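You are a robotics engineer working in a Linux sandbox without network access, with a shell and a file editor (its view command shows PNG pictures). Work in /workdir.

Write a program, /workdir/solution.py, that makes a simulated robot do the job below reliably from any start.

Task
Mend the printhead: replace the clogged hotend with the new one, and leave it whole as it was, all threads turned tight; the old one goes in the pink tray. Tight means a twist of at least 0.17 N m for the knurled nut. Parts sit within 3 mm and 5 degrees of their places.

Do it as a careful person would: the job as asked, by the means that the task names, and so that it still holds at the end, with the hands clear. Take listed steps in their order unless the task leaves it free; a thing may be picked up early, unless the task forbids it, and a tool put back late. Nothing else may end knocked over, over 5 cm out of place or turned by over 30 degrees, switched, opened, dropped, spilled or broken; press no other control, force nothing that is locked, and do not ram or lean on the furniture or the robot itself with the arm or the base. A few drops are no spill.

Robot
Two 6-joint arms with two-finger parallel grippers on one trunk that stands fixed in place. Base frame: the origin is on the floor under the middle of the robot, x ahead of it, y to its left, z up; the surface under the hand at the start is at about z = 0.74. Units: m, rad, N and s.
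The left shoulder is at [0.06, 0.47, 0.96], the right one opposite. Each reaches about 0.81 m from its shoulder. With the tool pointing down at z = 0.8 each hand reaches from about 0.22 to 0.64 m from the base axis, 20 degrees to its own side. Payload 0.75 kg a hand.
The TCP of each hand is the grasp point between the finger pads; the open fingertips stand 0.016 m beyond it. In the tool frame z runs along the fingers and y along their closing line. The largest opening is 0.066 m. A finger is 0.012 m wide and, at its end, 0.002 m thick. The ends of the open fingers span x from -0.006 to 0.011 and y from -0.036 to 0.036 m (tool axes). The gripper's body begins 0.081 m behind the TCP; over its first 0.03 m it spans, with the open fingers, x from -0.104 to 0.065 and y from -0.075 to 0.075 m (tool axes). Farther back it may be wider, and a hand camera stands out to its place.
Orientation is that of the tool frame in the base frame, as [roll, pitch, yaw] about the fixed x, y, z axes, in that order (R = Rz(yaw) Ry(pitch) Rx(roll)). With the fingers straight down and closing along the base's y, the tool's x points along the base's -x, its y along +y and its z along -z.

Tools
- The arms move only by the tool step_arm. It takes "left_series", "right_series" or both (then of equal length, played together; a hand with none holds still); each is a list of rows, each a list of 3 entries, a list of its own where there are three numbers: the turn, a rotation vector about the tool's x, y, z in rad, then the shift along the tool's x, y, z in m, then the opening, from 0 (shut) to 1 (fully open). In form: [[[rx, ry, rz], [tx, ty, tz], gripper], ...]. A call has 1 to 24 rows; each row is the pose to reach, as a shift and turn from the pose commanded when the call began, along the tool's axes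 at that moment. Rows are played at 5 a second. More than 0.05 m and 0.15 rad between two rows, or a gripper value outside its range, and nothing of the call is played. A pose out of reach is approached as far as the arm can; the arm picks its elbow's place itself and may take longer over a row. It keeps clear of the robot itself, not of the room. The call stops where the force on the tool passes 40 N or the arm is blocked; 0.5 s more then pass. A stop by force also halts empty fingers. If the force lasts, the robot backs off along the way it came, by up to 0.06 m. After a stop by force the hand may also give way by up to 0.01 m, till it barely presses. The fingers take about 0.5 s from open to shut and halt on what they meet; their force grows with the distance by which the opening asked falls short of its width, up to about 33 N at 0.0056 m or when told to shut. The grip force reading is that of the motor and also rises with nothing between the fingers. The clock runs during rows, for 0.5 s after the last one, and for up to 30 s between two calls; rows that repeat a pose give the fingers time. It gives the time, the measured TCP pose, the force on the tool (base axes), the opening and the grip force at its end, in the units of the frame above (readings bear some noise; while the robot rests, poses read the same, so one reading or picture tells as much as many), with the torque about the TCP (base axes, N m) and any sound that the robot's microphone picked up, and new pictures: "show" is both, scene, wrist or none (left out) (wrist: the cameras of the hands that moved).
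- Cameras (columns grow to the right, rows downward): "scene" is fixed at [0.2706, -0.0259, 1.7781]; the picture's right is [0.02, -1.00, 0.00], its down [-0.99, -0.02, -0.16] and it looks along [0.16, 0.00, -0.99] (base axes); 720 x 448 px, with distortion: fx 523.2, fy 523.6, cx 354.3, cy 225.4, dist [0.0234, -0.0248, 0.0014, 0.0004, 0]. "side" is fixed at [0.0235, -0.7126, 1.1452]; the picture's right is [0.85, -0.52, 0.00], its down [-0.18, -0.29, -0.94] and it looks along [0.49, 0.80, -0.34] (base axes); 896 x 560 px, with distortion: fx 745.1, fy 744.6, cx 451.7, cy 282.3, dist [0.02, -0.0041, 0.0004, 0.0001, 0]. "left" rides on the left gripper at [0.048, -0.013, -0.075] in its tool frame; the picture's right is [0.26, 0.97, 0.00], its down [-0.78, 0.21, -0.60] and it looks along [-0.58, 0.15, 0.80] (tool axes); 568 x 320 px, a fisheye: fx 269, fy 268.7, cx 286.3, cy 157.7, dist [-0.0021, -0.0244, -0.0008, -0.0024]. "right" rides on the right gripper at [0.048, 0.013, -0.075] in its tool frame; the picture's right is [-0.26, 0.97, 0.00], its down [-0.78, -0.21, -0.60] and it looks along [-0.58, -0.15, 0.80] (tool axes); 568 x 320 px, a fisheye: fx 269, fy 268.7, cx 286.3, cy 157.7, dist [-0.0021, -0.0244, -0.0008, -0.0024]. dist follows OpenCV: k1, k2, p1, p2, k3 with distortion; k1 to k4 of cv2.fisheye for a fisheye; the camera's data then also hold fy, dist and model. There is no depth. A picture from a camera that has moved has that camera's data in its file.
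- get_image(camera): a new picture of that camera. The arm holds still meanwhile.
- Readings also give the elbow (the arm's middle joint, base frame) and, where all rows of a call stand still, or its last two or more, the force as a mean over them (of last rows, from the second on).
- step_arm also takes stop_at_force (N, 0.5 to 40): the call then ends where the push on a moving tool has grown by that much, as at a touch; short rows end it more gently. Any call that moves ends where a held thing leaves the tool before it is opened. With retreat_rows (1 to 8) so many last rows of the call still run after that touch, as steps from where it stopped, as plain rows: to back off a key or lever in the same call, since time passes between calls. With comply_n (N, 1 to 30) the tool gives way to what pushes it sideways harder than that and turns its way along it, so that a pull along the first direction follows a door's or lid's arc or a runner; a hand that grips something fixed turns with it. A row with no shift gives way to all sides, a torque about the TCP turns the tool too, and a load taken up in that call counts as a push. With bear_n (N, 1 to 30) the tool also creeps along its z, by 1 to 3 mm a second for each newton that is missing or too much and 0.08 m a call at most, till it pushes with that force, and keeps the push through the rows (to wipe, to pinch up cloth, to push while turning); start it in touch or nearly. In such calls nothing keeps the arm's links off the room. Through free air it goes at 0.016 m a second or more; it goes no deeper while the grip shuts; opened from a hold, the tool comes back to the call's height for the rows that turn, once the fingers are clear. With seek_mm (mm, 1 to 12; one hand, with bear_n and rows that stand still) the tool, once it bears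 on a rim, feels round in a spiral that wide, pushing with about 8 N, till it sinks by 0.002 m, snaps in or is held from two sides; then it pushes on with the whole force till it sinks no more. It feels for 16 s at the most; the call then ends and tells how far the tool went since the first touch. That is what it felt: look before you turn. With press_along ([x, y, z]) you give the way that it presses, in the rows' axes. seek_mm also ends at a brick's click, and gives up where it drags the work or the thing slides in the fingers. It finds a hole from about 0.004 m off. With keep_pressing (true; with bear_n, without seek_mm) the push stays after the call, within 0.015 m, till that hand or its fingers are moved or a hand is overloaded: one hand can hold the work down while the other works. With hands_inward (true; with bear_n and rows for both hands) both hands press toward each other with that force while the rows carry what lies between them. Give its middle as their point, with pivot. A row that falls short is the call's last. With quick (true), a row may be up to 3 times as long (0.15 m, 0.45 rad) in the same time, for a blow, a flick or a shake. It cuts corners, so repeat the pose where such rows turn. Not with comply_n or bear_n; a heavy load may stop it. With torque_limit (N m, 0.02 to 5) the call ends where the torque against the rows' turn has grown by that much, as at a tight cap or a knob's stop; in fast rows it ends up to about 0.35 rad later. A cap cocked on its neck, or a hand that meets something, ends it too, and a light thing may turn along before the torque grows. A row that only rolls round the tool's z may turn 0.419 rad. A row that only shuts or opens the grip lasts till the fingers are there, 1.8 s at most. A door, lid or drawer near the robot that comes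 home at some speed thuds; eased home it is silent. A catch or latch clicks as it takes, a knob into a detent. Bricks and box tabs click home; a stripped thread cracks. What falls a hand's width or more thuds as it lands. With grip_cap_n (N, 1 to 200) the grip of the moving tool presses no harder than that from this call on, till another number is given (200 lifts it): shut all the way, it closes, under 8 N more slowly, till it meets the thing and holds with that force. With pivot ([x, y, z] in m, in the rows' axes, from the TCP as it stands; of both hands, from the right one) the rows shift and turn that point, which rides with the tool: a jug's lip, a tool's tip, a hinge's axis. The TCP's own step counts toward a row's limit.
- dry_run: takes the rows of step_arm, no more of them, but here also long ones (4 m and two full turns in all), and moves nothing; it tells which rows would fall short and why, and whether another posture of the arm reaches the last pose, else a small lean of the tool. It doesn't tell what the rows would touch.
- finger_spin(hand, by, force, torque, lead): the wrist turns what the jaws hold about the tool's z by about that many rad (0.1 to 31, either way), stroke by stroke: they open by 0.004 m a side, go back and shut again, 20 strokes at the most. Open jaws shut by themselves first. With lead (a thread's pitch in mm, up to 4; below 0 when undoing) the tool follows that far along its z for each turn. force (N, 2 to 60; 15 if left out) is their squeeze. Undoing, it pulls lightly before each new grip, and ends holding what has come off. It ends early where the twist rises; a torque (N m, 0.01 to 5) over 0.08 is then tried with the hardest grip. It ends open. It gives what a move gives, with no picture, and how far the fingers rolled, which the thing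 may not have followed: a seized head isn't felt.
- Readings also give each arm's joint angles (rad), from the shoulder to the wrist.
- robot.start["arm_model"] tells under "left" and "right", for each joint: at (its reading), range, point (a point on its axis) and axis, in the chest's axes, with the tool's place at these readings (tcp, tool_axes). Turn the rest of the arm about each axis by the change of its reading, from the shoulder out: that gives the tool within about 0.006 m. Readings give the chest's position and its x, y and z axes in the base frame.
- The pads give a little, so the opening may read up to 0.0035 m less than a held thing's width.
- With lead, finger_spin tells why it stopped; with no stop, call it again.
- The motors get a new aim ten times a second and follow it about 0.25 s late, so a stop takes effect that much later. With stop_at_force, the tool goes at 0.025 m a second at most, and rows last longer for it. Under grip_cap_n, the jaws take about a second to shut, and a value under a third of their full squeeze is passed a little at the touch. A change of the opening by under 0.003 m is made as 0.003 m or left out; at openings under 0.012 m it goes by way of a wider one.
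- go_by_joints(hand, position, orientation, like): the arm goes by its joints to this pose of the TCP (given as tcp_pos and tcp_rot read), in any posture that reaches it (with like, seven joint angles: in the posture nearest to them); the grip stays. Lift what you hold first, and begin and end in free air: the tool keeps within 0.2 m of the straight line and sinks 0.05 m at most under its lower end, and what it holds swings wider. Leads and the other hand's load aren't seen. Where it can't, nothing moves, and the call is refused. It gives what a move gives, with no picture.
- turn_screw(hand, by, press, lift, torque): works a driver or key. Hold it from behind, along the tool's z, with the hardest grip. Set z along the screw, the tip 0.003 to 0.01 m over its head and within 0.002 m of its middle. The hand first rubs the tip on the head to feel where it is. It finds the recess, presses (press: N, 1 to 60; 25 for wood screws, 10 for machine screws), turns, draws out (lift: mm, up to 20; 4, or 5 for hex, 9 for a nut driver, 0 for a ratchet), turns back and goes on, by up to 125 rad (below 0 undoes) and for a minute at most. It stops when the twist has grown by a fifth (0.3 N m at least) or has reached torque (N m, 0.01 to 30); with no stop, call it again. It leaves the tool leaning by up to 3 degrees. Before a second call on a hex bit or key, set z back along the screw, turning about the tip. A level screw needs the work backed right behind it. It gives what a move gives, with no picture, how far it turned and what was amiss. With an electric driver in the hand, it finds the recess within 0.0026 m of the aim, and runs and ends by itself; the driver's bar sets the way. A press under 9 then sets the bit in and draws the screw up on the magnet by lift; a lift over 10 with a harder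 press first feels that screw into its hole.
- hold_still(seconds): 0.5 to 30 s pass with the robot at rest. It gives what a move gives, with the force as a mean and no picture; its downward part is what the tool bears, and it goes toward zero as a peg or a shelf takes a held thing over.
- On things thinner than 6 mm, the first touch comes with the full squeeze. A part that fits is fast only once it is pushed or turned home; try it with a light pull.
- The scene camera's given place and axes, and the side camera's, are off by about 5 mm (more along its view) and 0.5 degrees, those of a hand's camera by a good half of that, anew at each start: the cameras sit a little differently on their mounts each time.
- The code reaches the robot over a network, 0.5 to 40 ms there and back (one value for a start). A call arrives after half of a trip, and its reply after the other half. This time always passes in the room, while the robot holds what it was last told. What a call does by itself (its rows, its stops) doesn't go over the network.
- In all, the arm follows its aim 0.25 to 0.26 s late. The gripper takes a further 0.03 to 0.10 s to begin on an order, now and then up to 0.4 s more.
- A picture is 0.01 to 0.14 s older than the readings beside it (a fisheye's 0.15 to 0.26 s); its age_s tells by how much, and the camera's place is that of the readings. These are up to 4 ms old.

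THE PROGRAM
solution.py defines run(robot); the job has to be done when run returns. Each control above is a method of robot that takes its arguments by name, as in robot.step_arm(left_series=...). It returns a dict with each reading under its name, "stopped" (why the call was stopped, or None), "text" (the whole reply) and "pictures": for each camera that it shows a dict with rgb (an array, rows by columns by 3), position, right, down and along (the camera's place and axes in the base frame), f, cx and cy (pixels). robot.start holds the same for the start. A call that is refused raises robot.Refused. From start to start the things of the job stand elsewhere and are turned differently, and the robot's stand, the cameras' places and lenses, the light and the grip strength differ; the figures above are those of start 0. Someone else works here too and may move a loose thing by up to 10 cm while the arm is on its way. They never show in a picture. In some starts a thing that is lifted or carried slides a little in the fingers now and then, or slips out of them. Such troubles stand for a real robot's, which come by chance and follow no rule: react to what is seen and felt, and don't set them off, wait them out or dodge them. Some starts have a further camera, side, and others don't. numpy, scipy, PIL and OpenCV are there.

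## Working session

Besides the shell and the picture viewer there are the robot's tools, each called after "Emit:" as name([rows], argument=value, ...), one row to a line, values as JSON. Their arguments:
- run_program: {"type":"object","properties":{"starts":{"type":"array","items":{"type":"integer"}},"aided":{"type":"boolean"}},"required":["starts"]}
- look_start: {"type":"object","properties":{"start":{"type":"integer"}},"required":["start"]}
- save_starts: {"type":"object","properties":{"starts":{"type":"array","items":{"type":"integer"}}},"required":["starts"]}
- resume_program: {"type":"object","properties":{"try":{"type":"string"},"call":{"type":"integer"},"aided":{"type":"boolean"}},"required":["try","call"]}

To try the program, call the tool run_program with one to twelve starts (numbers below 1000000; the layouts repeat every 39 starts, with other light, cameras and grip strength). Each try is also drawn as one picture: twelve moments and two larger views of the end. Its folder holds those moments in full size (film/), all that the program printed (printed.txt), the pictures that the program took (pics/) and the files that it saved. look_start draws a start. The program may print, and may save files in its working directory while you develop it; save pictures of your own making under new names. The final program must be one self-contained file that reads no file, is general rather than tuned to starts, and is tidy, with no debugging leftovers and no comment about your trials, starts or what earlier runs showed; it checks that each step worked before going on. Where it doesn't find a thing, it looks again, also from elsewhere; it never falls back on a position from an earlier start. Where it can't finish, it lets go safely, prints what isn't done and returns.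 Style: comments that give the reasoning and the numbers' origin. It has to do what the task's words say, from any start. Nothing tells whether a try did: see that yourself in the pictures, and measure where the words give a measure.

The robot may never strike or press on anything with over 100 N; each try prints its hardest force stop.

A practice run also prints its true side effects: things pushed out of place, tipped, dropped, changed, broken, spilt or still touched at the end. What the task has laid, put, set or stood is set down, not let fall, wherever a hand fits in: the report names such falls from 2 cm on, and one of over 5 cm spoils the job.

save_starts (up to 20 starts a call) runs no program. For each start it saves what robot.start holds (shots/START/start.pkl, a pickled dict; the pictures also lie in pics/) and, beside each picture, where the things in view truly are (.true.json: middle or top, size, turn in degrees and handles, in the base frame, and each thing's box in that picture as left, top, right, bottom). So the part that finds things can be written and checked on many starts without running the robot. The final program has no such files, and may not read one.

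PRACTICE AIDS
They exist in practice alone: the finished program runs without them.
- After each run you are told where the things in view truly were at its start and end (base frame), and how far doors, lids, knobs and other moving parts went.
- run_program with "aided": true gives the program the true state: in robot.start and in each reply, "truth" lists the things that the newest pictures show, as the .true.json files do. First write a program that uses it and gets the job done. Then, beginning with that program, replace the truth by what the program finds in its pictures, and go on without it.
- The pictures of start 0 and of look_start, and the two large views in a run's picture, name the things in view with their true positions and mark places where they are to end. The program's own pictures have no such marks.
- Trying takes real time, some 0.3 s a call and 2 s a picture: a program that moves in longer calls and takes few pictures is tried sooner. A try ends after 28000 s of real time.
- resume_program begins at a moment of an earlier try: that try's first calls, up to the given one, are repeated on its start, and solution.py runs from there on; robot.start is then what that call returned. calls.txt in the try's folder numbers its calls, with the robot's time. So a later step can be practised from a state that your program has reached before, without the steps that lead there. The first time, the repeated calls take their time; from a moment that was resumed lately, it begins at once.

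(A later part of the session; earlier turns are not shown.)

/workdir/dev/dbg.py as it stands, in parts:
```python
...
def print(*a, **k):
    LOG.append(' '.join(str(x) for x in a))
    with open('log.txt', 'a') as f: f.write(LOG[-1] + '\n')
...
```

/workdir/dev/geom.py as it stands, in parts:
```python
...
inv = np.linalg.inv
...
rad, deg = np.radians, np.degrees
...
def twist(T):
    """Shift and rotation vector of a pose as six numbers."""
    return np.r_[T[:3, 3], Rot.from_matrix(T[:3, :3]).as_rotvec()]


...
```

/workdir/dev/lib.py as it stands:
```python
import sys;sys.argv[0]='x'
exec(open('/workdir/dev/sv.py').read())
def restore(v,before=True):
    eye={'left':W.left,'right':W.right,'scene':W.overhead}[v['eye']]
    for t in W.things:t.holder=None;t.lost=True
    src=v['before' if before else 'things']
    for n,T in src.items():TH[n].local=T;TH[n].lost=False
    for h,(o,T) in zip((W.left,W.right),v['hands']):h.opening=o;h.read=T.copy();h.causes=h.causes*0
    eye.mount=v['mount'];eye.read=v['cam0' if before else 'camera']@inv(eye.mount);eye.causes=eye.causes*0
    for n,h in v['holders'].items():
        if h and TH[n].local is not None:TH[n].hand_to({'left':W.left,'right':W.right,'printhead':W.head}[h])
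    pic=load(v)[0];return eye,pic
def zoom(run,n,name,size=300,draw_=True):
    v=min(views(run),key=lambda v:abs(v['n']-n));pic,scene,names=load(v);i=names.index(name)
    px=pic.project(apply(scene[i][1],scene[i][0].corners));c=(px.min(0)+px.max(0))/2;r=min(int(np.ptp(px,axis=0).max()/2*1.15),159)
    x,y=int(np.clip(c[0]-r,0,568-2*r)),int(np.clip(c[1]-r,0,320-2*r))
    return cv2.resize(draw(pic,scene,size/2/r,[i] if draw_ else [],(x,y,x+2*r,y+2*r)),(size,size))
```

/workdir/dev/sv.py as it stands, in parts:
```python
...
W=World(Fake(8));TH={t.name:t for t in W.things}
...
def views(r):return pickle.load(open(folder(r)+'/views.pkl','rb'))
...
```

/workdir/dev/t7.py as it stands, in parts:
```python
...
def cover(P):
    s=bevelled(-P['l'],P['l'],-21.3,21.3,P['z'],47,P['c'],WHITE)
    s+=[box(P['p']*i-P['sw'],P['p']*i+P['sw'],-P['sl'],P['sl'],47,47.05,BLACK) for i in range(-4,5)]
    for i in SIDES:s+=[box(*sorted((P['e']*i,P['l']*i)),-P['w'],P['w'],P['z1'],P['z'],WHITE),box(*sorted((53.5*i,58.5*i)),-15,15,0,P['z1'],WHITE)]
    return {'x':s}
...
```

```bash
cd /workdir; for d in runs/029*; do echo "### $d"; grep -E "^==|!!|Error|stopped in" $d/log.txt | sed -e 's/ (the readings are.*//' | cut -c1-150 | awk '/^==/{printf "[%s:%s] ",$2,$4;next}{print ""; print}'; echo; done
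```

```text
### runs/029_start0
[0:0] [1:4] [2:36] 
  62 !! the cover does not come off

  69 !! the right arm was stopped: out of reach
[3:114] [4:132] [5:238] [6:323] [7:341] [8:398] [9:430] [10:460] 
   [548] stopped in row 14 (left hand): the torque grew by the amount asked; the commanded pose is now the measured one

   [556] stopped in row 3 (left hand): the torque grew by the amount asked; the commanded pose is now the measured one

   [564] stopped in row 3 (left hand): the torque grew by the amount asked; the commanded pose is now the measured one

   [572] stopped in row 3 (left hand): the torque grew by the amount asked; the commanded pose is now the measured one

   [580] stopped in row 5 (left hand): the torque grew by the amount asked; the commanded pose is now the measured one

   [588] stopped in row 4 (left hand): the held thing left the tool; the commanded pose is now the measured one

  588 !! the left nut slipped out of the fingers

   [620] stopped in row 9 (left hand): the torque grew by the amount asked; the commanded pose is now the measured one

   [628] stopped in row 3 (left hand): the torque grew by the amount asked; the commanded pose is now the measured one

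   [636] stopped in row 4 (left hand): the torque grew by the amount asked; the commanded pose is now the measured one

   [644] stopped in row 3 (left hand): the torque grew by the amount asked; the commanded pose is now the measured one

   [652] stopped in row 5 (left hand): the held thing left the tool; the commanded pose is now the measured one

  652 !! the left nut slipped out of the fingers

   [670] stopped in row 3 (left hand): the torque grew by the amount asked; the commanded pose is now the measured one

   [678] stopped in row 4 (left hand): the torque grew by the amount asked; the commanded pose is now the measured one

   [686] stopped in row 3 (left hand): the torque grew by the amount asked; the commanded pose is now the measured one

   [694] stopped in row 3 (left hand): the torque grew by the amount asked; the commanded pose is now the measured one

   [702] stopped in row 3 (left hand): the torque grew by the amount asked; the commanded pose is now the measured one

   [708] stopped in row 2 (left hand): the held thing left the tool; the commanded pose is now the measured one

  708 !! the left nut slipped out of the fingers

   [728] stops so far: 1, the hardest at 40 N | stopped in row 1 (left hand): the force on the tool passed its limit at 40 N

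  728 !! the left arm was stopped: stopped in row 1 (left hand): the force on the tool passed its limit at 40 N

   [745] stops so far: 1, the hardest at 40 N | stopped in row 3 (left hand): the torque grew by the amount asked; the commanded pose is now the measu

   [753] stops so far: 1, the hardest at 40 N | stopped in row 4 (left hand): the torque grew by the amount asked; the commanded pose is now the measu

   [761] stops so far: 1, the hardest at 40 N | stopped in row 3 (left hand): the torque grew by the amount asked; the commanded pose is now the measu

   [769] stops so far: 1, the hardest at 40 N | stopped in row 4 (left hand): the torque grew by the amount asked; the commanded pose is now the measu

   [777] stops so far: 1, the hardest at 40 N | stopped in row 4 (left hand): the torque grew by the amount asked; the commanded pose is now the measu

  777 !! the left nut slipped out of the fingers

### runs/029_start1
[0:0] [1:4] [2:9] [3:48] [4:69] [5:150] [6:246] [7:262] 
  290 !! the right arm was stopped: out of reach

  322 !! the right arm was stopped: out of reach

  353 !! the right arm was stopped: out of reach

   [373] stopped in row 6 (left hand): the force on the tool changed by as much as was asked; the commanded pose now lies on the row's line, as far al

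  383 !! the right arm was stopped: out of reach

  414 !! the right arm was stopped: out of reach

### runs/029_start20
[0:0] [1:4] [2:9] 
  38 !! the right arm was stopped: out of reach

   [47] stopped in row 6 (left hand): the force on the tool changed by as much as was asked; the commanded pose now lies on the row's line, as far alo
[3:54] [4:73] [5:165] [6:251] [7:267] 
  290 !! the right arm was stopped: out of reach

  319 !! the right arm was stopped: out of reach

   [341] stopped in row 3 (left hand): the force on the tool changed by as much as was asked; the commanded pose now lies on the row's line, as far al
[8:375] [9:407] [10:429] 
   [530] stopped in row 14 (left hand): the torque grew by the amount asked; the commanded pose is now the measured one

   [547] stopped in row 9 (left hand): the torque grew by the amount asked; the commanded pose is now the measured one

   [555] stopped in row 3 (left hand): the torque grew by the amount asked; the commanded pose is now the measured one

   [563] stopped in row 3 (left hand): the torque grew by the amount asked; the commanded pose is now the measured one

   [571] stopped in row 3 (left hand): the torque grew by the amount asked; the commanded pose is now the measured one

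   [579] stopped in row 3 (left hand): the torque grew by the amount asked; the commanded pose is now the measured one

   [587] stopped in row 3 (left hand): the torque grew by the amount asked; the commanded pose is now the measured one

  587 !! the left nut slipped out of the fingers

  659 !! the left nut does not go into its place

   [665] stopped in row 6 (left hand): the force on the tool changed by as much as was asked; the commanded pose now lies on the row's line, as far al

  719 !! the left nut does not go into its place

  733 !! the left arm was stopped: out of reach

  736 !! the left arm was stopped: out of reach

### runs/029_start31
[0:0] [1:4] [2:9] 
  33 !! the cover does not come off

  39 !! the right arm was stopped: out of reach

  41 !! the right arm was stopped: out of reach

  43 !! the right arm was stopped: out of reach

  44 !! the right arm was stopped: out of reach
```

```bash
cd /workdir; awk '/^== 10/{f=1} f' runs/029_start0/log.txt | grep -v "^    [0-9]* l " | sed -e 's/; the commanded.*//' | cut -c1-130 | head -90
```

```text
== 10 call 460 t 670 cpu 86: tighten the left nut
  470 settle 4 [-0.2 -1.7 -1.5 -0.1 -0.2 -0.5] [-0.2 -0.6 -0.1  0.  -0.1 -0. ]
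  480 settle 3 [-1.2  0.7 -1.   0.8 -0.1 -0.3] [-0.  -0.2  0.3  0.2 -0.6  0.2]
  481 insert 0 [ 0.  -0.1  5.3 -0.2  0.1 -0. ]
  482 inserted [ 0.1 -0.3  5.7  0.  -1.  -0. ]
  486 nut [-33.5   0.1  58.6] head [-25.8 -30.   -0.   -0.   -0.    0.7]
  486 seat left nut [0.5 0.1 5.6 0.  0.  0. ]
  499 nut [-33.7   0.1  56.6] head [-25.2 -29.9  -0.   -0.   -0.    0.6]
  499 seat left nut [ 0.3  0.1  3.6 -0.   0.   0. ]
  503 settle 4 [-2.4  0.4 -1.8 -2.4 -2.1  0. ] [-1.3  0.4 -0.1 -2.2 -2.2  0.1]
  513 settle 4 [-3.8  1.4 -2.2 -2.1 -2.   0. ] [ 0.1 -1.   1.6 -2.5 -2.8 -0.1]
  520 nut [-33.7   0.1  54.7] head [-25.3 -29.7  -0.   -0.   -0.    0.6]
  520 seat left nut [ 0.3  0.1  1.7  0.   0.  -0. ]
  523 slow 89.53 -0.56 -0.10
  525 slow 20.81 -0.12 -0.03
  527 slow -47.68 -0.32 -0.03
  529 slow -115.89 -0.63 -0.08
  531 slow -157.29 -0.42 -0.11
  535 nut [-33.9   0.1  53.8] head [-24.8 -29.2  -0.   -0.   -0.    0.5]
  535 seat left nut [ 0.1  0.1  0.8 -0.  -0.   0. ]
  539 settle 4 [-2.4  1.6  0.3 -3.4 -3.7 -0. ] [ 0.1 -1.4  2.5 -4.  -4.2 -0. ]
  542 slow 89.52 -0.29 -0.01
  544 slow 20.88 -0.19 -0.03
  546 slow -47.68 -0.25 -0.09
   [548] stopped in row 14 (left hand): the torque grew by the amount asked
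  548 stop -82.78 0.00
  550 tight -83.36 -1.28 -0.20 [-3.   3.4 11.9]
  551 tight -84.66 -1.98 -0.32 [-1.5  1.8 11.7]
  552 tight -86.68 -1.96 -0.31 [-1.3  1.  11.8]
  553 tight -88.74 -1.90 -0.28 [-0.4  0.3 11.1]
  554 tight -90.88 -1.76 -0.27 [-7.7  7.3 11.2]
   [556] stopped in row 3 (left hand): the torque grew by the amount asked
  556 stop -93.39 0.02
  558 tight -93.57 -1.69 -0.18 [ 1.5 -2.6 12.3]
  559 tight -95.11 -2.15 -0.29 [ 5.7 -4.1 13. ]
  560 tight -96.96 -2.30 -0.33 [ 3.9 -4.6 14.6]
  561 tight -98.78 -2.48 -0.34 [-0.3  0.3 11.3]
  562 tight -100.58 -2.67 -0.37 [-0.2 -0.6 12.6]
   [564] stopped in row 3 (left hand): the torque grew by the amount asked
  564 stop -100.85 0.08
  566 tight -101.71 -1.01 -0.11 [-4.3  3.1 12. ]
  567 tight -102.78 -1.93 -0.20 [-2.2  2.4 12.1]
  568 tight -104.63 -2.08 -0.27 [ 4.3 -4.9 11.8]
  569 tight -106.60 -2.12 -0.28 [ 3.6 -2.8 12. ]
  570 tight -108.70 -2.01 -0.32 [ 4.2 -4.5 11.8]
   [572] stopped in row 3 (left hand): the torque grew by the amount asked
  572 stop -110.57 0.07
  574 tight -110.93 -1.50 -0.08 [-4.3  2.9 11.7]
  575 tight -112.66 -1.77 -0.15 [-1.8  1.4 12.8]
  576 tight -115.45 -0.98 -0.08 [ 4.  -4.1 11.8]
  577 tight -117.06 -1.37 -0.07 [ 2.9 -3.1 11. ]
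  578 tight -119.59 -0.84 0.00 [ 3.7 -3.1 12.7]
   [580] stopped in row 5 (left hand): the torque grew by the amount asked
  580 stop -128.45 0.04
  582 tight -129.53 -0.78 -0.14 [-3.2  3.3 11.1]
  583 tight -131.11 -1.20 -0.19 [-1.4  1.5 11.7]
  584 tight -133.83 -0.49 -0.08 [ 0.4 -0.3 11.3]
  585 tight -135.73 -0.59 -0.07 [ 8.2 -7.4 12.3]
  586 tight -137.20 -1.11 -0.17 [ 4.1 -3.9 10.9]
   [588] stopped in row 4 (left hand): the held thing left the tool
  588 !! the left nut slipped out of the fingers
  594 found left nut 0.86 [-67.2 -35.5  58.5  -0.    0.    2.2]
  594 seat left nut [-1.4 -2.3  5.5  0.  -0.   0.6]
  601 nut [-33.3   0.7  54.5] head [-29.9 -32.8  -0.   -0.   -0.    2. ]
  601 seat left nut [ 0.7  0.7  1.5 -0.  -0.   0. ]
  602 settle 1 [ 2.4 -3.7 -0.5 -0.8 -1.2  0. ] [-0.8  0.3 -0.5  0.1 -0.3 -0.5]
  605 slow 89.91 -0.59 -0.10
  607 slow 21.75 -0.75 -0.06
  609 slow -46.62 -0.51 -0.12
  611 slow -114.99 -0.55 -0.06
  613 slow -157.75 -0.19 -0.03
  617 nut [-33.6   0.3  52.9] head [-29.4 -32.9  -0.   -0.   -0.    1.9]
  617 seat left nut [ 0.4  0.3 -0.1  0.   0.  -0. ]
   [620] stopped in row 9 (left hand): the torque grew by the amount asked
  620 stop 134.89 0.11
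  622 tight 135.30 -2.34 -0.22 [-3.3  3.  10.9]
  623 tight 133.18 -2.22 -0.24 [ 2.4 -1.5 13.5]
  624 tight 131.79 -2.83 -0.38 [-3.5  2.1 13. ]
  625 tight 130.08 -3.12 -0.41 [-2.3  2.5 13.1]
  626 tight 128.48 -3.53 -0.43 [-2.5  2.7 13.9]
   [628] stopped in row 3 (left hand): the torque grew by the amount asked
  628 stop 127.00 0.15
  630 tight 127.18 -2.11 -0.16 [ 4.9 -3.7 15.9]
  631 tight 126.12 -3.05 -0.37 [-4.4  3.1 12.6]
  632 tight 124.60 -3.53 -0.41 [ 2.  -1.8 11.4]
  633 tight 121.28 -2.22 -0.26 [-3.8  2.6 10.6]
  634 tight 119.59 -2.53 -0.26 [-2.1  3.5 12.8]
   [636] stopped in row 4 (left hand): the torque grew by the amount asked
  636 stop 114.27 0.20
  638 tight 114.41 -2.07 -0.18 [ 0.4 -1.  15.3]
```

```bash
cd /workdir; f(){ awk -v a="^== $2 " -v b="^== $3 " '$0~a{f=1} $0~b{f=0} f' runs/$1/log.txt | sed -e 's/; the commanded.*//' | cut -c1-${4:-170}; }; f 029_start31 2 3 | head -32; echo; f 029_start0 2 3 | head -36; echo;  f 029_start20 2 3 | grep -B3 -A1 '!!'; grep -B1 '!!' runs/029_start1/log.txt | head -4 | cut -c1-200
```

```text
== 2 call 9 t 23 cpu 18: take the cover off
    12 r new 0.59/257 [-0.3 -1.9 -0.   0.  -0.  -0.2] cov 0.98/1015 duct 0.91/618 old 0.86/12 brd 0.93/413 head 0.94/686 [-0.3  2.5  0.   0.  -0.   0.1] | cam 11.0 3.8 w 
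  12 stance (-45, 52, -45) 0.52
    15 r new 0.31/130 [-2.2 -0.3  0.  -0.  -0.  -0. ] cov 0.93/250 old 0.17/15 duct 0.86/370 brd 0.82/131 head 0.81/196 | cam 4.6 1.0 w 0.65 m 667
    17 r new 0.44/23 cov 0.71/169 bar 0.79/44 old 0.41/55 duct 0.80/258 brd 1.00/74 head 0.74/219 | cam 2.2 0.6 w 0.71 m 570
    24 l new 0.62/249 [ 0.  -2.3  0.   0.   0.  -0.1] duct 0.90/301 cov 0.99/839 brd 0.81/144 head 0.71/440 [-1.4 -1.   0.  -0.  -0.   0.1] | cam 0.6 0.7 w 0.82 m 760
    26 l duct 0.68/146 cov 0.94/815 brd 0.51/26 head 0.85/462 | cam 0.4 0.1 w 0.85 m 470
  27 settle 1 [-1.  -1.2  1.3 -0.   0.1 -0.4] [-0.2 -0.   0.   0.  -0.   0. ]
  29 pull 4 [-3.1  4.9 -9. ] -0.00 [ 3.3  3.1 30.9]
   [30] heard: pop
  30 pull 7 [ 0.7  2.1 -7.6] 2.60 [ 3.3  3.1 30.9]
    32 l duct 0.89/124 cov 0.94/819 [ 0.1  0.2  0.1  1.7 -0.6 -0.1] brd 0.58/35 head 0.83/274 | cam 0.1 0.1 w 0.88 m 485
  33 !! the cover does not come off
   [39] right hand out of reach, approached as far as the arm can: row 4 (row 4: the arm can't take that pose from this posture; short by 0.006 m and 0.035 rad)
  39 !! the right arm was stopped: out of reach
   [41] right hand out of reach, approached as far as the arm can: row 1 (row 1: the arm can't take that pose from this posture; short by 0.017 m and 0.07 rad)
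  41 !! the right arm was stopped: out of reach
   [43] right hand out of reach, approached as far as the arm can: row 1 (row 1: the arm can't take that pose from this posture; short by 0.018 m and 0.07 rad)
  43 !! the right arm was stopped: out of reach
   [44] right hand out of reach, approached as far as the arm can: row 1 (row 1: the arm can't take that pose from this posture; short by 0.019 m and 0.087 rad)
  44 !! the right arm was stopped: out of reach
Traceback (most recent call last):
  File "solution.py", line 1931, in run
    (job.attempt(step) if hasattr(job, 'attempt') else step()); compare(job)
     ~~~~~~~~~~~^^^^^^
  File "solution.py", line 1825, in attempt
    raise trouble
  File "solution.py", line 1819, in attempt
    self.free_hands()
    ~~~~~~~~~~~~~~~^^
  File "solution.py", line 1812, in free_hands
    self.rest(hand)

== 2 call 36 t 67 cpu 28: take the cover off
    39 r new 0.64/205 [-1.4 -3.8 -0.  -0.  -0.  -0.2] cov 0.97/607 duct 0.86/292 old 0.60/30 brd 0.90/416 head 0.86/401 [-0.4  1.9  0.  -0.  -0.  -0.7] | cam 16.6 2.2 w 0
  39 stance (-45, 52, -45) 0.52
    42 r cov 0.89/239 old 0.35/30 duct 0.86/365 brd 0.97/172 head 0.80/222 | cam 6.0 1.4 w 0.78 m 686
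    44 r cov 0.70/170 bar 0.84/47 old 0.59/76 duct 0.88/255 brd 0.99/93 head 0.76/218 | cam 1.1 0.2 w 0.77 m 623
  47 settle 1 [ 2.3 -2.5 -2.   0.  -0.2 -0.5] [ 0.5 -1.1  0.9 -0.1 -0.8  0.2]
    52 l new 0.59/221 [-0.8 -4.3 -0.   0.   0.  -0.5] duct 0.94/299 cov 0.99/832 brd 0.81/154 head 0.78/476 [-0.9 -1.5  0.  -0.  -0.  -0.1] | cam 1.6 1.3 w 0.84 m 787
    54 l duct 0.75/176 cov 0.97/847 brd 0.51/28 head 0.85/474 | cam 0.4 0.1 w 0.88 m 512
  56 settle 2 [-0.8 -1.5 -0.6 -0.2  0.1 -0. ] [-0.7  0.9  0.1  0.4  0.2  0.3]
  58 pull 4 [ -4.3   3.  -12.4] 0.09 [ 2.8 -1.6 29.7]
   [59] heard: pop
  59 pull 7 [ 7.7 -3.5 -5.5] 4.11 [ 2.8 -1.6 29.7]
    61 l duct 0.79/130 cov 0.95/835 [ 0.2  0.7  0.5  1.9 -0.4 -0.2] brd 0.48/28 head 0.87/288 | cam 0.3 0.1 w 0.88 m 480
  62 !! the cover does not come off
   [69] right hand out of reach, approached as far as the arm can: row 22 (row 22: joint 6 at its end (1 is at the shoulder); short by 0.01 m and 0.105 rad)
  69 !! the right arm was stopped: out of reach
    74 l tray 0.61/23 new 0.55/211 [-0.8 -1.5 -0.   0.   0.  -0.2] duct 0.90/568 nL 0.02/5 nR 0.02/6 bar 0.11/20 old 0.21/23 brd 0.90/410 head 0.56/708 [ 1.1  1.   0.  -0
    74 l tray 0.66/25 new 0.56/211 duct 0.90/568 nL 0.02/5 nR 0.02/6 bar 0.11/19 old 0.21/23 brd 0.87/397 head 0.56/705 [ 1.5  2.4  0.  -0.  -0.  -0.2] | cam 3.8 1.1 w 0.
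    74 l tray 0.76/32 new 0.57/210 duct 0.91/568 nL 0.02/4 nR 0.02/6 bar 0.11/18 old 0.23/26 brd 0.87/396 head 0.56/703 [ 1.6  2.7  0.   0.  -0.  -0.3] | cam 7.2 2.0 w 0.
    77 l tray 0.34/12 new 0.41/111 duct 0.90/402 nL 0.01/2 nR 0.07/20 old 0.10/9 brd 0.79/271 head 0.44/453 | cam 1.3 0.3 w 0.43 m 477
    77 l tray 0.34/12 new 0.43/116 duct 0.90/403 nL 0.00/1 nR 0.08/22 old 0.09/8 brd 0.84/290 head 0.45/462 [-1.1 -1.2  0.  -0.   0.   0.3] | cam 2.7 0.4 w 0.45 m 495
    77 l tray 0.32/12 new 0.41/114 duct 0.90/404 nL 0.00/1 nR 0.09/24 old 0.10/9 brd 0.85/289 head 0.48/459 [-1.1 -1.4  0.   0.  -0.   0.3] | cam 1.6 1.7 w 0.45 m 499
    80 s head 0.72/984 brd 0.94/1153 | cam 0.6 0.0 w 0.82 m 331
  80 found cover 0.79 [-1.6  7.3  0.  -0.   0.  -0. ]
    83 l tray 0.50/25 new 0.38/88 duct 0.90/464 nL 0.00/1 nR 0.08/21 old 0.15/13 brd 0.82/278 head 0.50/484 | cam 0.5 0.2 w 0.47 m 493
    83 l tray 0.49/25 new 0.38/88 duct 0.90/466 nL 0.00/1 nR 0.07/20 old 0.11/10 brd 0.84/278 head 0.49/452 [-0.8 -1.5  0.  -0.  -0.   0.2] | cam 1.5 0.3 w 0.46 m 493
    83 l tray 0.47/24 new 0.41/89 duct 0.90/467 nL 0.00/1 nR 0.07/19 old 0.11/10 brd 0.83/276 head 0.51/488 [-0.7 -1.4  0.   0.  -0.   0.1] | cam 2.7 2.2 w 0.47 m 498
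    86 l new 0.71/264 [-3.   1.6  0.  -0.  -0.   0.3] brd 0.92/330 | cam 2.3 0.4 w 0.80 m 328
    88 l new 0.79/227 [-0.5  1.7 -0.   0.   0.  -0. ] brd 0.88/191 head 0.87/54 | cam 0.7 0.4 w 0.80 m 372
    91 l new 0.75/6 duct 0.85/70 nL 0.00/1 nR 0.15/23 bar 0.23/33 old 0.35/22 brd 0.89/393 head 0.44/248 | cam 1.5 0.5 w 0.46 m 350
    91 l new 0.80/4 duct 0.86/79 nL 0.00/1 nR 0.16/23 bar 0.18/25 old 0.39/30 brd 0.90/394 head 0.45/254 | cam 1.5 0.5 w 0.46 m 361
    91 l new 0.01/2 nL 0.18/47 nR 1.00/3 bar 0.04/4 old 0.15/5 brd 0.13/57 head 0.12/78 | cam 9.3 3.9 w 0.11 m 29
    93 l new 0.94/482 [-0.1 -1.4  0.  -0.  -0.   1.6] duct 0.25/32 nL 0.01/4 nR 0.20/1 brd 0.89/216 head 0.44/193 [-1.1 -1.1  0.  -0.  -0.  -0.1] | cam 1.3 0.2 w 0.50 m 4
    93 l new 0.93/473 [-0.4 -1.9 -0.   0.   0.   1.7] duct 0.05/5 nL 0.01/4 nR 1.00/1 brd 0.86/208 head 0.42/176 | cam 1.8 0.5 w 0.48 m 434
    93 l new 0.51/274 [-5.3  2.1 -0.   0.   0.   1.5] duct 0.10/34 old 0.07/7 brd 0.71/175 head 0.13/66 [ 3.3 -1.8  0.   0.   0.  -0.7] | cam 9.0 6.6 w 0.31 m 240
    96 l tray 0.52/17 new 0.41/153 [-2.2 -1.6  0.  -0.   0.  -0.3] duct 0.87/470 nR 0.05/14 bar 0.18/25 old 0.33/25 brd 0.87/317 head 0.64/419 [0.9 1.2 0.  0.  0.  0.5] |

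  31 pull 10 [  3.2  -1.  -10.2] 4.46 [ 0.3 -2.9 33.4]
    33 l new 0.56/90 duct 0.69/102 cov 0.95/841 [-0.   1.4  2.1  4.1 -0.2 -0.2] brd 0.50/32 head 0.81/282 | cam 0.6 0.3 w 0.83 m 488
   [38] right hand out of reach, approached as far as the arm can: row 21 (row 21: joint 6 at its end (1 is at the shoulder); short by 0.01 m and 0.105 rad)
  38 !! the right arm was stopped: out of reach
    42 l new 0.52/167 [ 0.2 -1.9  0.   0.   0.   0. ] duct 0.88/58 cov 0.90/797 brd 0.66/106 head 0.81/204 | cam 2.8 0.6 w 0.78 m 550
   [290] right hand out of reach, approached as far as the arm can: row 4 (row 4: the arm would meet the robot's body; short by 0.011 m and 0.0 rad)
  290 !! the right arm was stopped: out of reach
--
   [322] right hand out of reach, approached as far as the arm can: row 2 (row 2: the arm would meet the robot's body; short by 0.004 m and 0.0 rad)
```

```bash
cd /workdir; f(){ awk -v a="^== $2 " -v b="^== $3 " '$0~a{f=1} $0~b{f=0} f' runs/$1/log.txt | sed -e 's/; the commanded.*//' | cut -c1-${4:-170}; }; f 029_start1 7 8 150| grep -v settle | head -22; echo; f 029_start20 7 8 150 | grep -E "place|!!|reach|found"; cat > /tmp/d7.py <<'E'
exec(open('/workdir/dev/lib.py').read())
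k=np.array([1,1,1,57.3,57.3,57.3]);np.set_printoptions(precision=1)
print(deg(W.left.limits).T,deg(W.right.limits).T,W.left.wrist,W.left.shoulder,W.right.shoulder,sep='\n')
for r,ns in (((29,31),(17,26,32)),((29,0),(44,54,61)),((29,20),(33,))):
  for v in views(r):
    if v['n'] in ns:print(r,v['n'],v['eye'],deg(v['q']),twist(inv(v['things']['printhead']@W.cover.seat)@v['things']['cover'])*k,v['hands'][0][1][:3,3],v['read'][:3,3])
E
python3 /tmp/d7.py
```

```text
== 7 call 262 t 398 cpu 32: lay the clogged hotend in the tray
    266 l new 0.49/208 cov 0.17/11 [ 1.9  1.6  0.   0.   0.  -0.5] nL 0.97/259 nR 0.66/175 [ 1.5 -1.4  0.   0.   0.   0. ] bar 0.97/28 old 0.76/493 [ 
    268 l new 0.58/210 nL 0.83/224 nR 0.90/245 [ 1.7 -1.4  0.   0.   0.  -0. ] old 0.73/551 brd 0.93/121 head 0.78/770 | cam 0.3 0.2 w 0.76 m 879
    270 l new 0.66/213 nL 0.80/216 nR 0.88/241 [ 1.6 -1.6  0.   0.   0.   0. ] old 0.81/460 [-1.   1.2  0.  -0.   0.   0.2] brd 0.90/102 head 0.77/606
    274 l new 0.63/222 nL 0.83/227 nR 0.90/245 [ 1.5 -1.5  0.   0.   0.  -0. ] old 0.80/431 brd 0.91/116 head 0.80/601 | cam 0.4 0.0 w 0.79 m 896
  274 place clogged hotend 32.36 [-217.1 -117.8    0.    -0.     0.  -170.6]
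    279 l duct 0.72/274 [ 3.1 -2.1  0.  -0.   0.   0.5] nR 0.65/179 bar 0.85/263 old 0.87/498 [-0.1 -0.3 -0.5 -1.   1.1 -0.6] brd 0.46/40 head 0.92/20
    283 l duct 0.89/296 [ 3.1 -1.9  0.   0.  -0.   0.4] nL 1.00/27 [-3.1  2.1  0.   0.   0.  -0. ] nR 0.68/184 [ 1.2 -1.2  0.  -0.   0.  -0.1] bar 0.8
    289 r duct 0.84/106 [ 2.8 -2.4  0.  -0.   0.   0.1] bar 0.80/321 old 0.92/758 brd 0.60/99 head 1.00/26 | cam 5.0 0.7 w 0.84 m 520
   [290] right hand out of reach, approached as far as the arm can: row 4 (row 4: the arm would meet the robot's body; short by 0.011 m and 0.0 rad)
  290 !! the right arm was stopped: out of reach
    296 l tray 0.58/259 [ 1.6 -0.1 -0.   0.  -0.   0.6] cov 0.84/105 duct 0.89/460 [ 2.5 -0.   0.   0.   0.   0.2] brd 0.88/276 head 0.82/1470 [-2.4  
    299 l tray 0.41/16 duct 0.88/458 [ 3.7 -1.  -0.   0.  -0.   0.7] nL 0.87/65 [-1.2  2.   0.   0.  -0.  -0. ] nR 0.75/201 [ 1.5 -0.7  0.   0.   0.  
    301 l duct 0.75/248 [ 3.1 -1.3  0.   0.   0.   0.6] nR 0.55/150 [ 1.2 -1.4  0.   0.   0.  -0. ] bar 0.83/229 old 0.95/509 brd 0.61/53 head 0.96/17
    303 l duct 0.85/172 [ 1.9 -1.   0.   0.  -0.   0.5] nR 0.54/144 [ 0.9 -1.8  0.  -0.  -0.  -0. ] bar 0.77/145 old 0.92/535 brd 0.64/51 head 0.97/10
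    308 l duct 0.78/269 [ 2.7 -1.9  0.  -0.   0.   0.4] nR 0.49/136 [ 1.5 -1.9  0.   0.   0.  -0. ] bar 0.83/247 old 0.86/492 brd 0.49/36 head 0.93/13
  308 place clogged hotend 34.40 [-217.1 -117.8    0.     0.    -0.  -170.6]
    311 l duct 0.79/287 [ 2.9 -2.3  0.   0.   0.   0.3] nR 0.61/166 [ 1.5 -1.5  0.   0.   0.   0. ] bar 0.83/255 old 0.85/485 brd 0.54/41 head 0.97/28
    315 l duct 0.77/258 [ 2.9 -2.2  0.   0.   0.   0.2] nL 1.00/16 nR 0.63/173 [ 1.5 -1.6  0.   0.  -0.   0. ] bar 0.83/223 old 0.92/531 brd 0.63/57 h
    321 r duct 0.74/70 [ 3.1 -2.5  0.   0.   0.   0. ] bar 0.88/276 old 0.95/751 brd 0.59/83 head 1.00/19 | cam 0.6 0.1 w 0.87 m 486
   [322] right hand out of reach, approached as far as the arm can: row 2 (row 2: the arm would meet the robot's body; short by 0.004 m and 0.0 rad)
  322 !! the right arm was stopped: out of reach

  278 place clogged hotend 141.38 [-255.8 -121.    -0.     0.    -0.  -127.7]
   [290] right hand out of reach, approached as far as the arm can: row 11 (row 11: joint 2 at its end (1 is at the shoulder); short by 0.021 m and 0.
  290 !! the right arm was stopped: out of reach
  307 place clogged hotend 141.47 [-255.8 -121.    -0.     0.    -0.  -127.7]
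   [319] right hand out of reach, approached as far as the arm can: row 11 (row 11: joint 2 at its end (1 is at the shoulder); short by 0.014 m and 0.
  319 !! the right arm was stopped: out of reach
  335 place clogged hotend 69.77 [ 95.8 -79.   -0.    0.   -0.   52.3]
  366 place clogged hotend 0.12 [261.9 -63.7   4.    0.    0.   29.8]
[[-175. -104.    2. -175. -105. -175.]
 [ 175.   70.  178.  175.  126.  175.]]
[[-175. -104.    2. -175. -105. -175.]
 [ 175.   70.  178.  175.  126.  175.]]
[  -0.1    0.  -199.8]
[ 60.  470.  959.9]
[  60.  -470.   959.9]
(29, 31) 17 right [  61.    24.3  126.1 -154.3   23.5  115.9] [-0.  0.  0.  0. -0. -0.] [346.7 238.7 939.5] [321.8 -68.1 823.7]
(29, 31) 26 left [ 50.2  43.6  72.3  20.2  46.4 128.2] [-0.1  0.1 -0.   0.  -0.   0. ] [393.4   2.9 823.3] [395.8 -11.1 823.2]
(29, 31) 32 left [ 50.5  43.6  70.9  19.6  48.1 128.9] [-0.4  0.2  4.4  0.5  2.1  0.1] [392.    0.2 829. ] [394.5 -13.8 829. ]
(29, 0) 44 right [  56.8   35.8  100.9 -132.9   12.2   95. ] [ 0.  0.  0. -0. -0.  0.] [434.7 273.2 941.5] [405.9   2.4 827.8]
(29, 0) 54 left [ 39.   46.1  67.1  22.6  52.7 113.9] [-0.   0.1 -0.  -0.  -0.   0.1] [485.4  45.2 825.2] [477.4  53.4 824. ]
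(29, 0) 61 left [ 39.2  46.1  66.4  22.7  53.4 114.2] [-0.2  0.1  5.1  0.4  2.1  0.1] [484.2  41.8 828.7] [476.   50.1 827.6]
(29, 20) 33 left [ 43.6  38.8  78.8  26.4  46.1 126.4] [-1.8 -0.8 10.7  0.2  4.2 -0.1] [410.1  32.1 834. ] [423.4  35.2 839. ]
```

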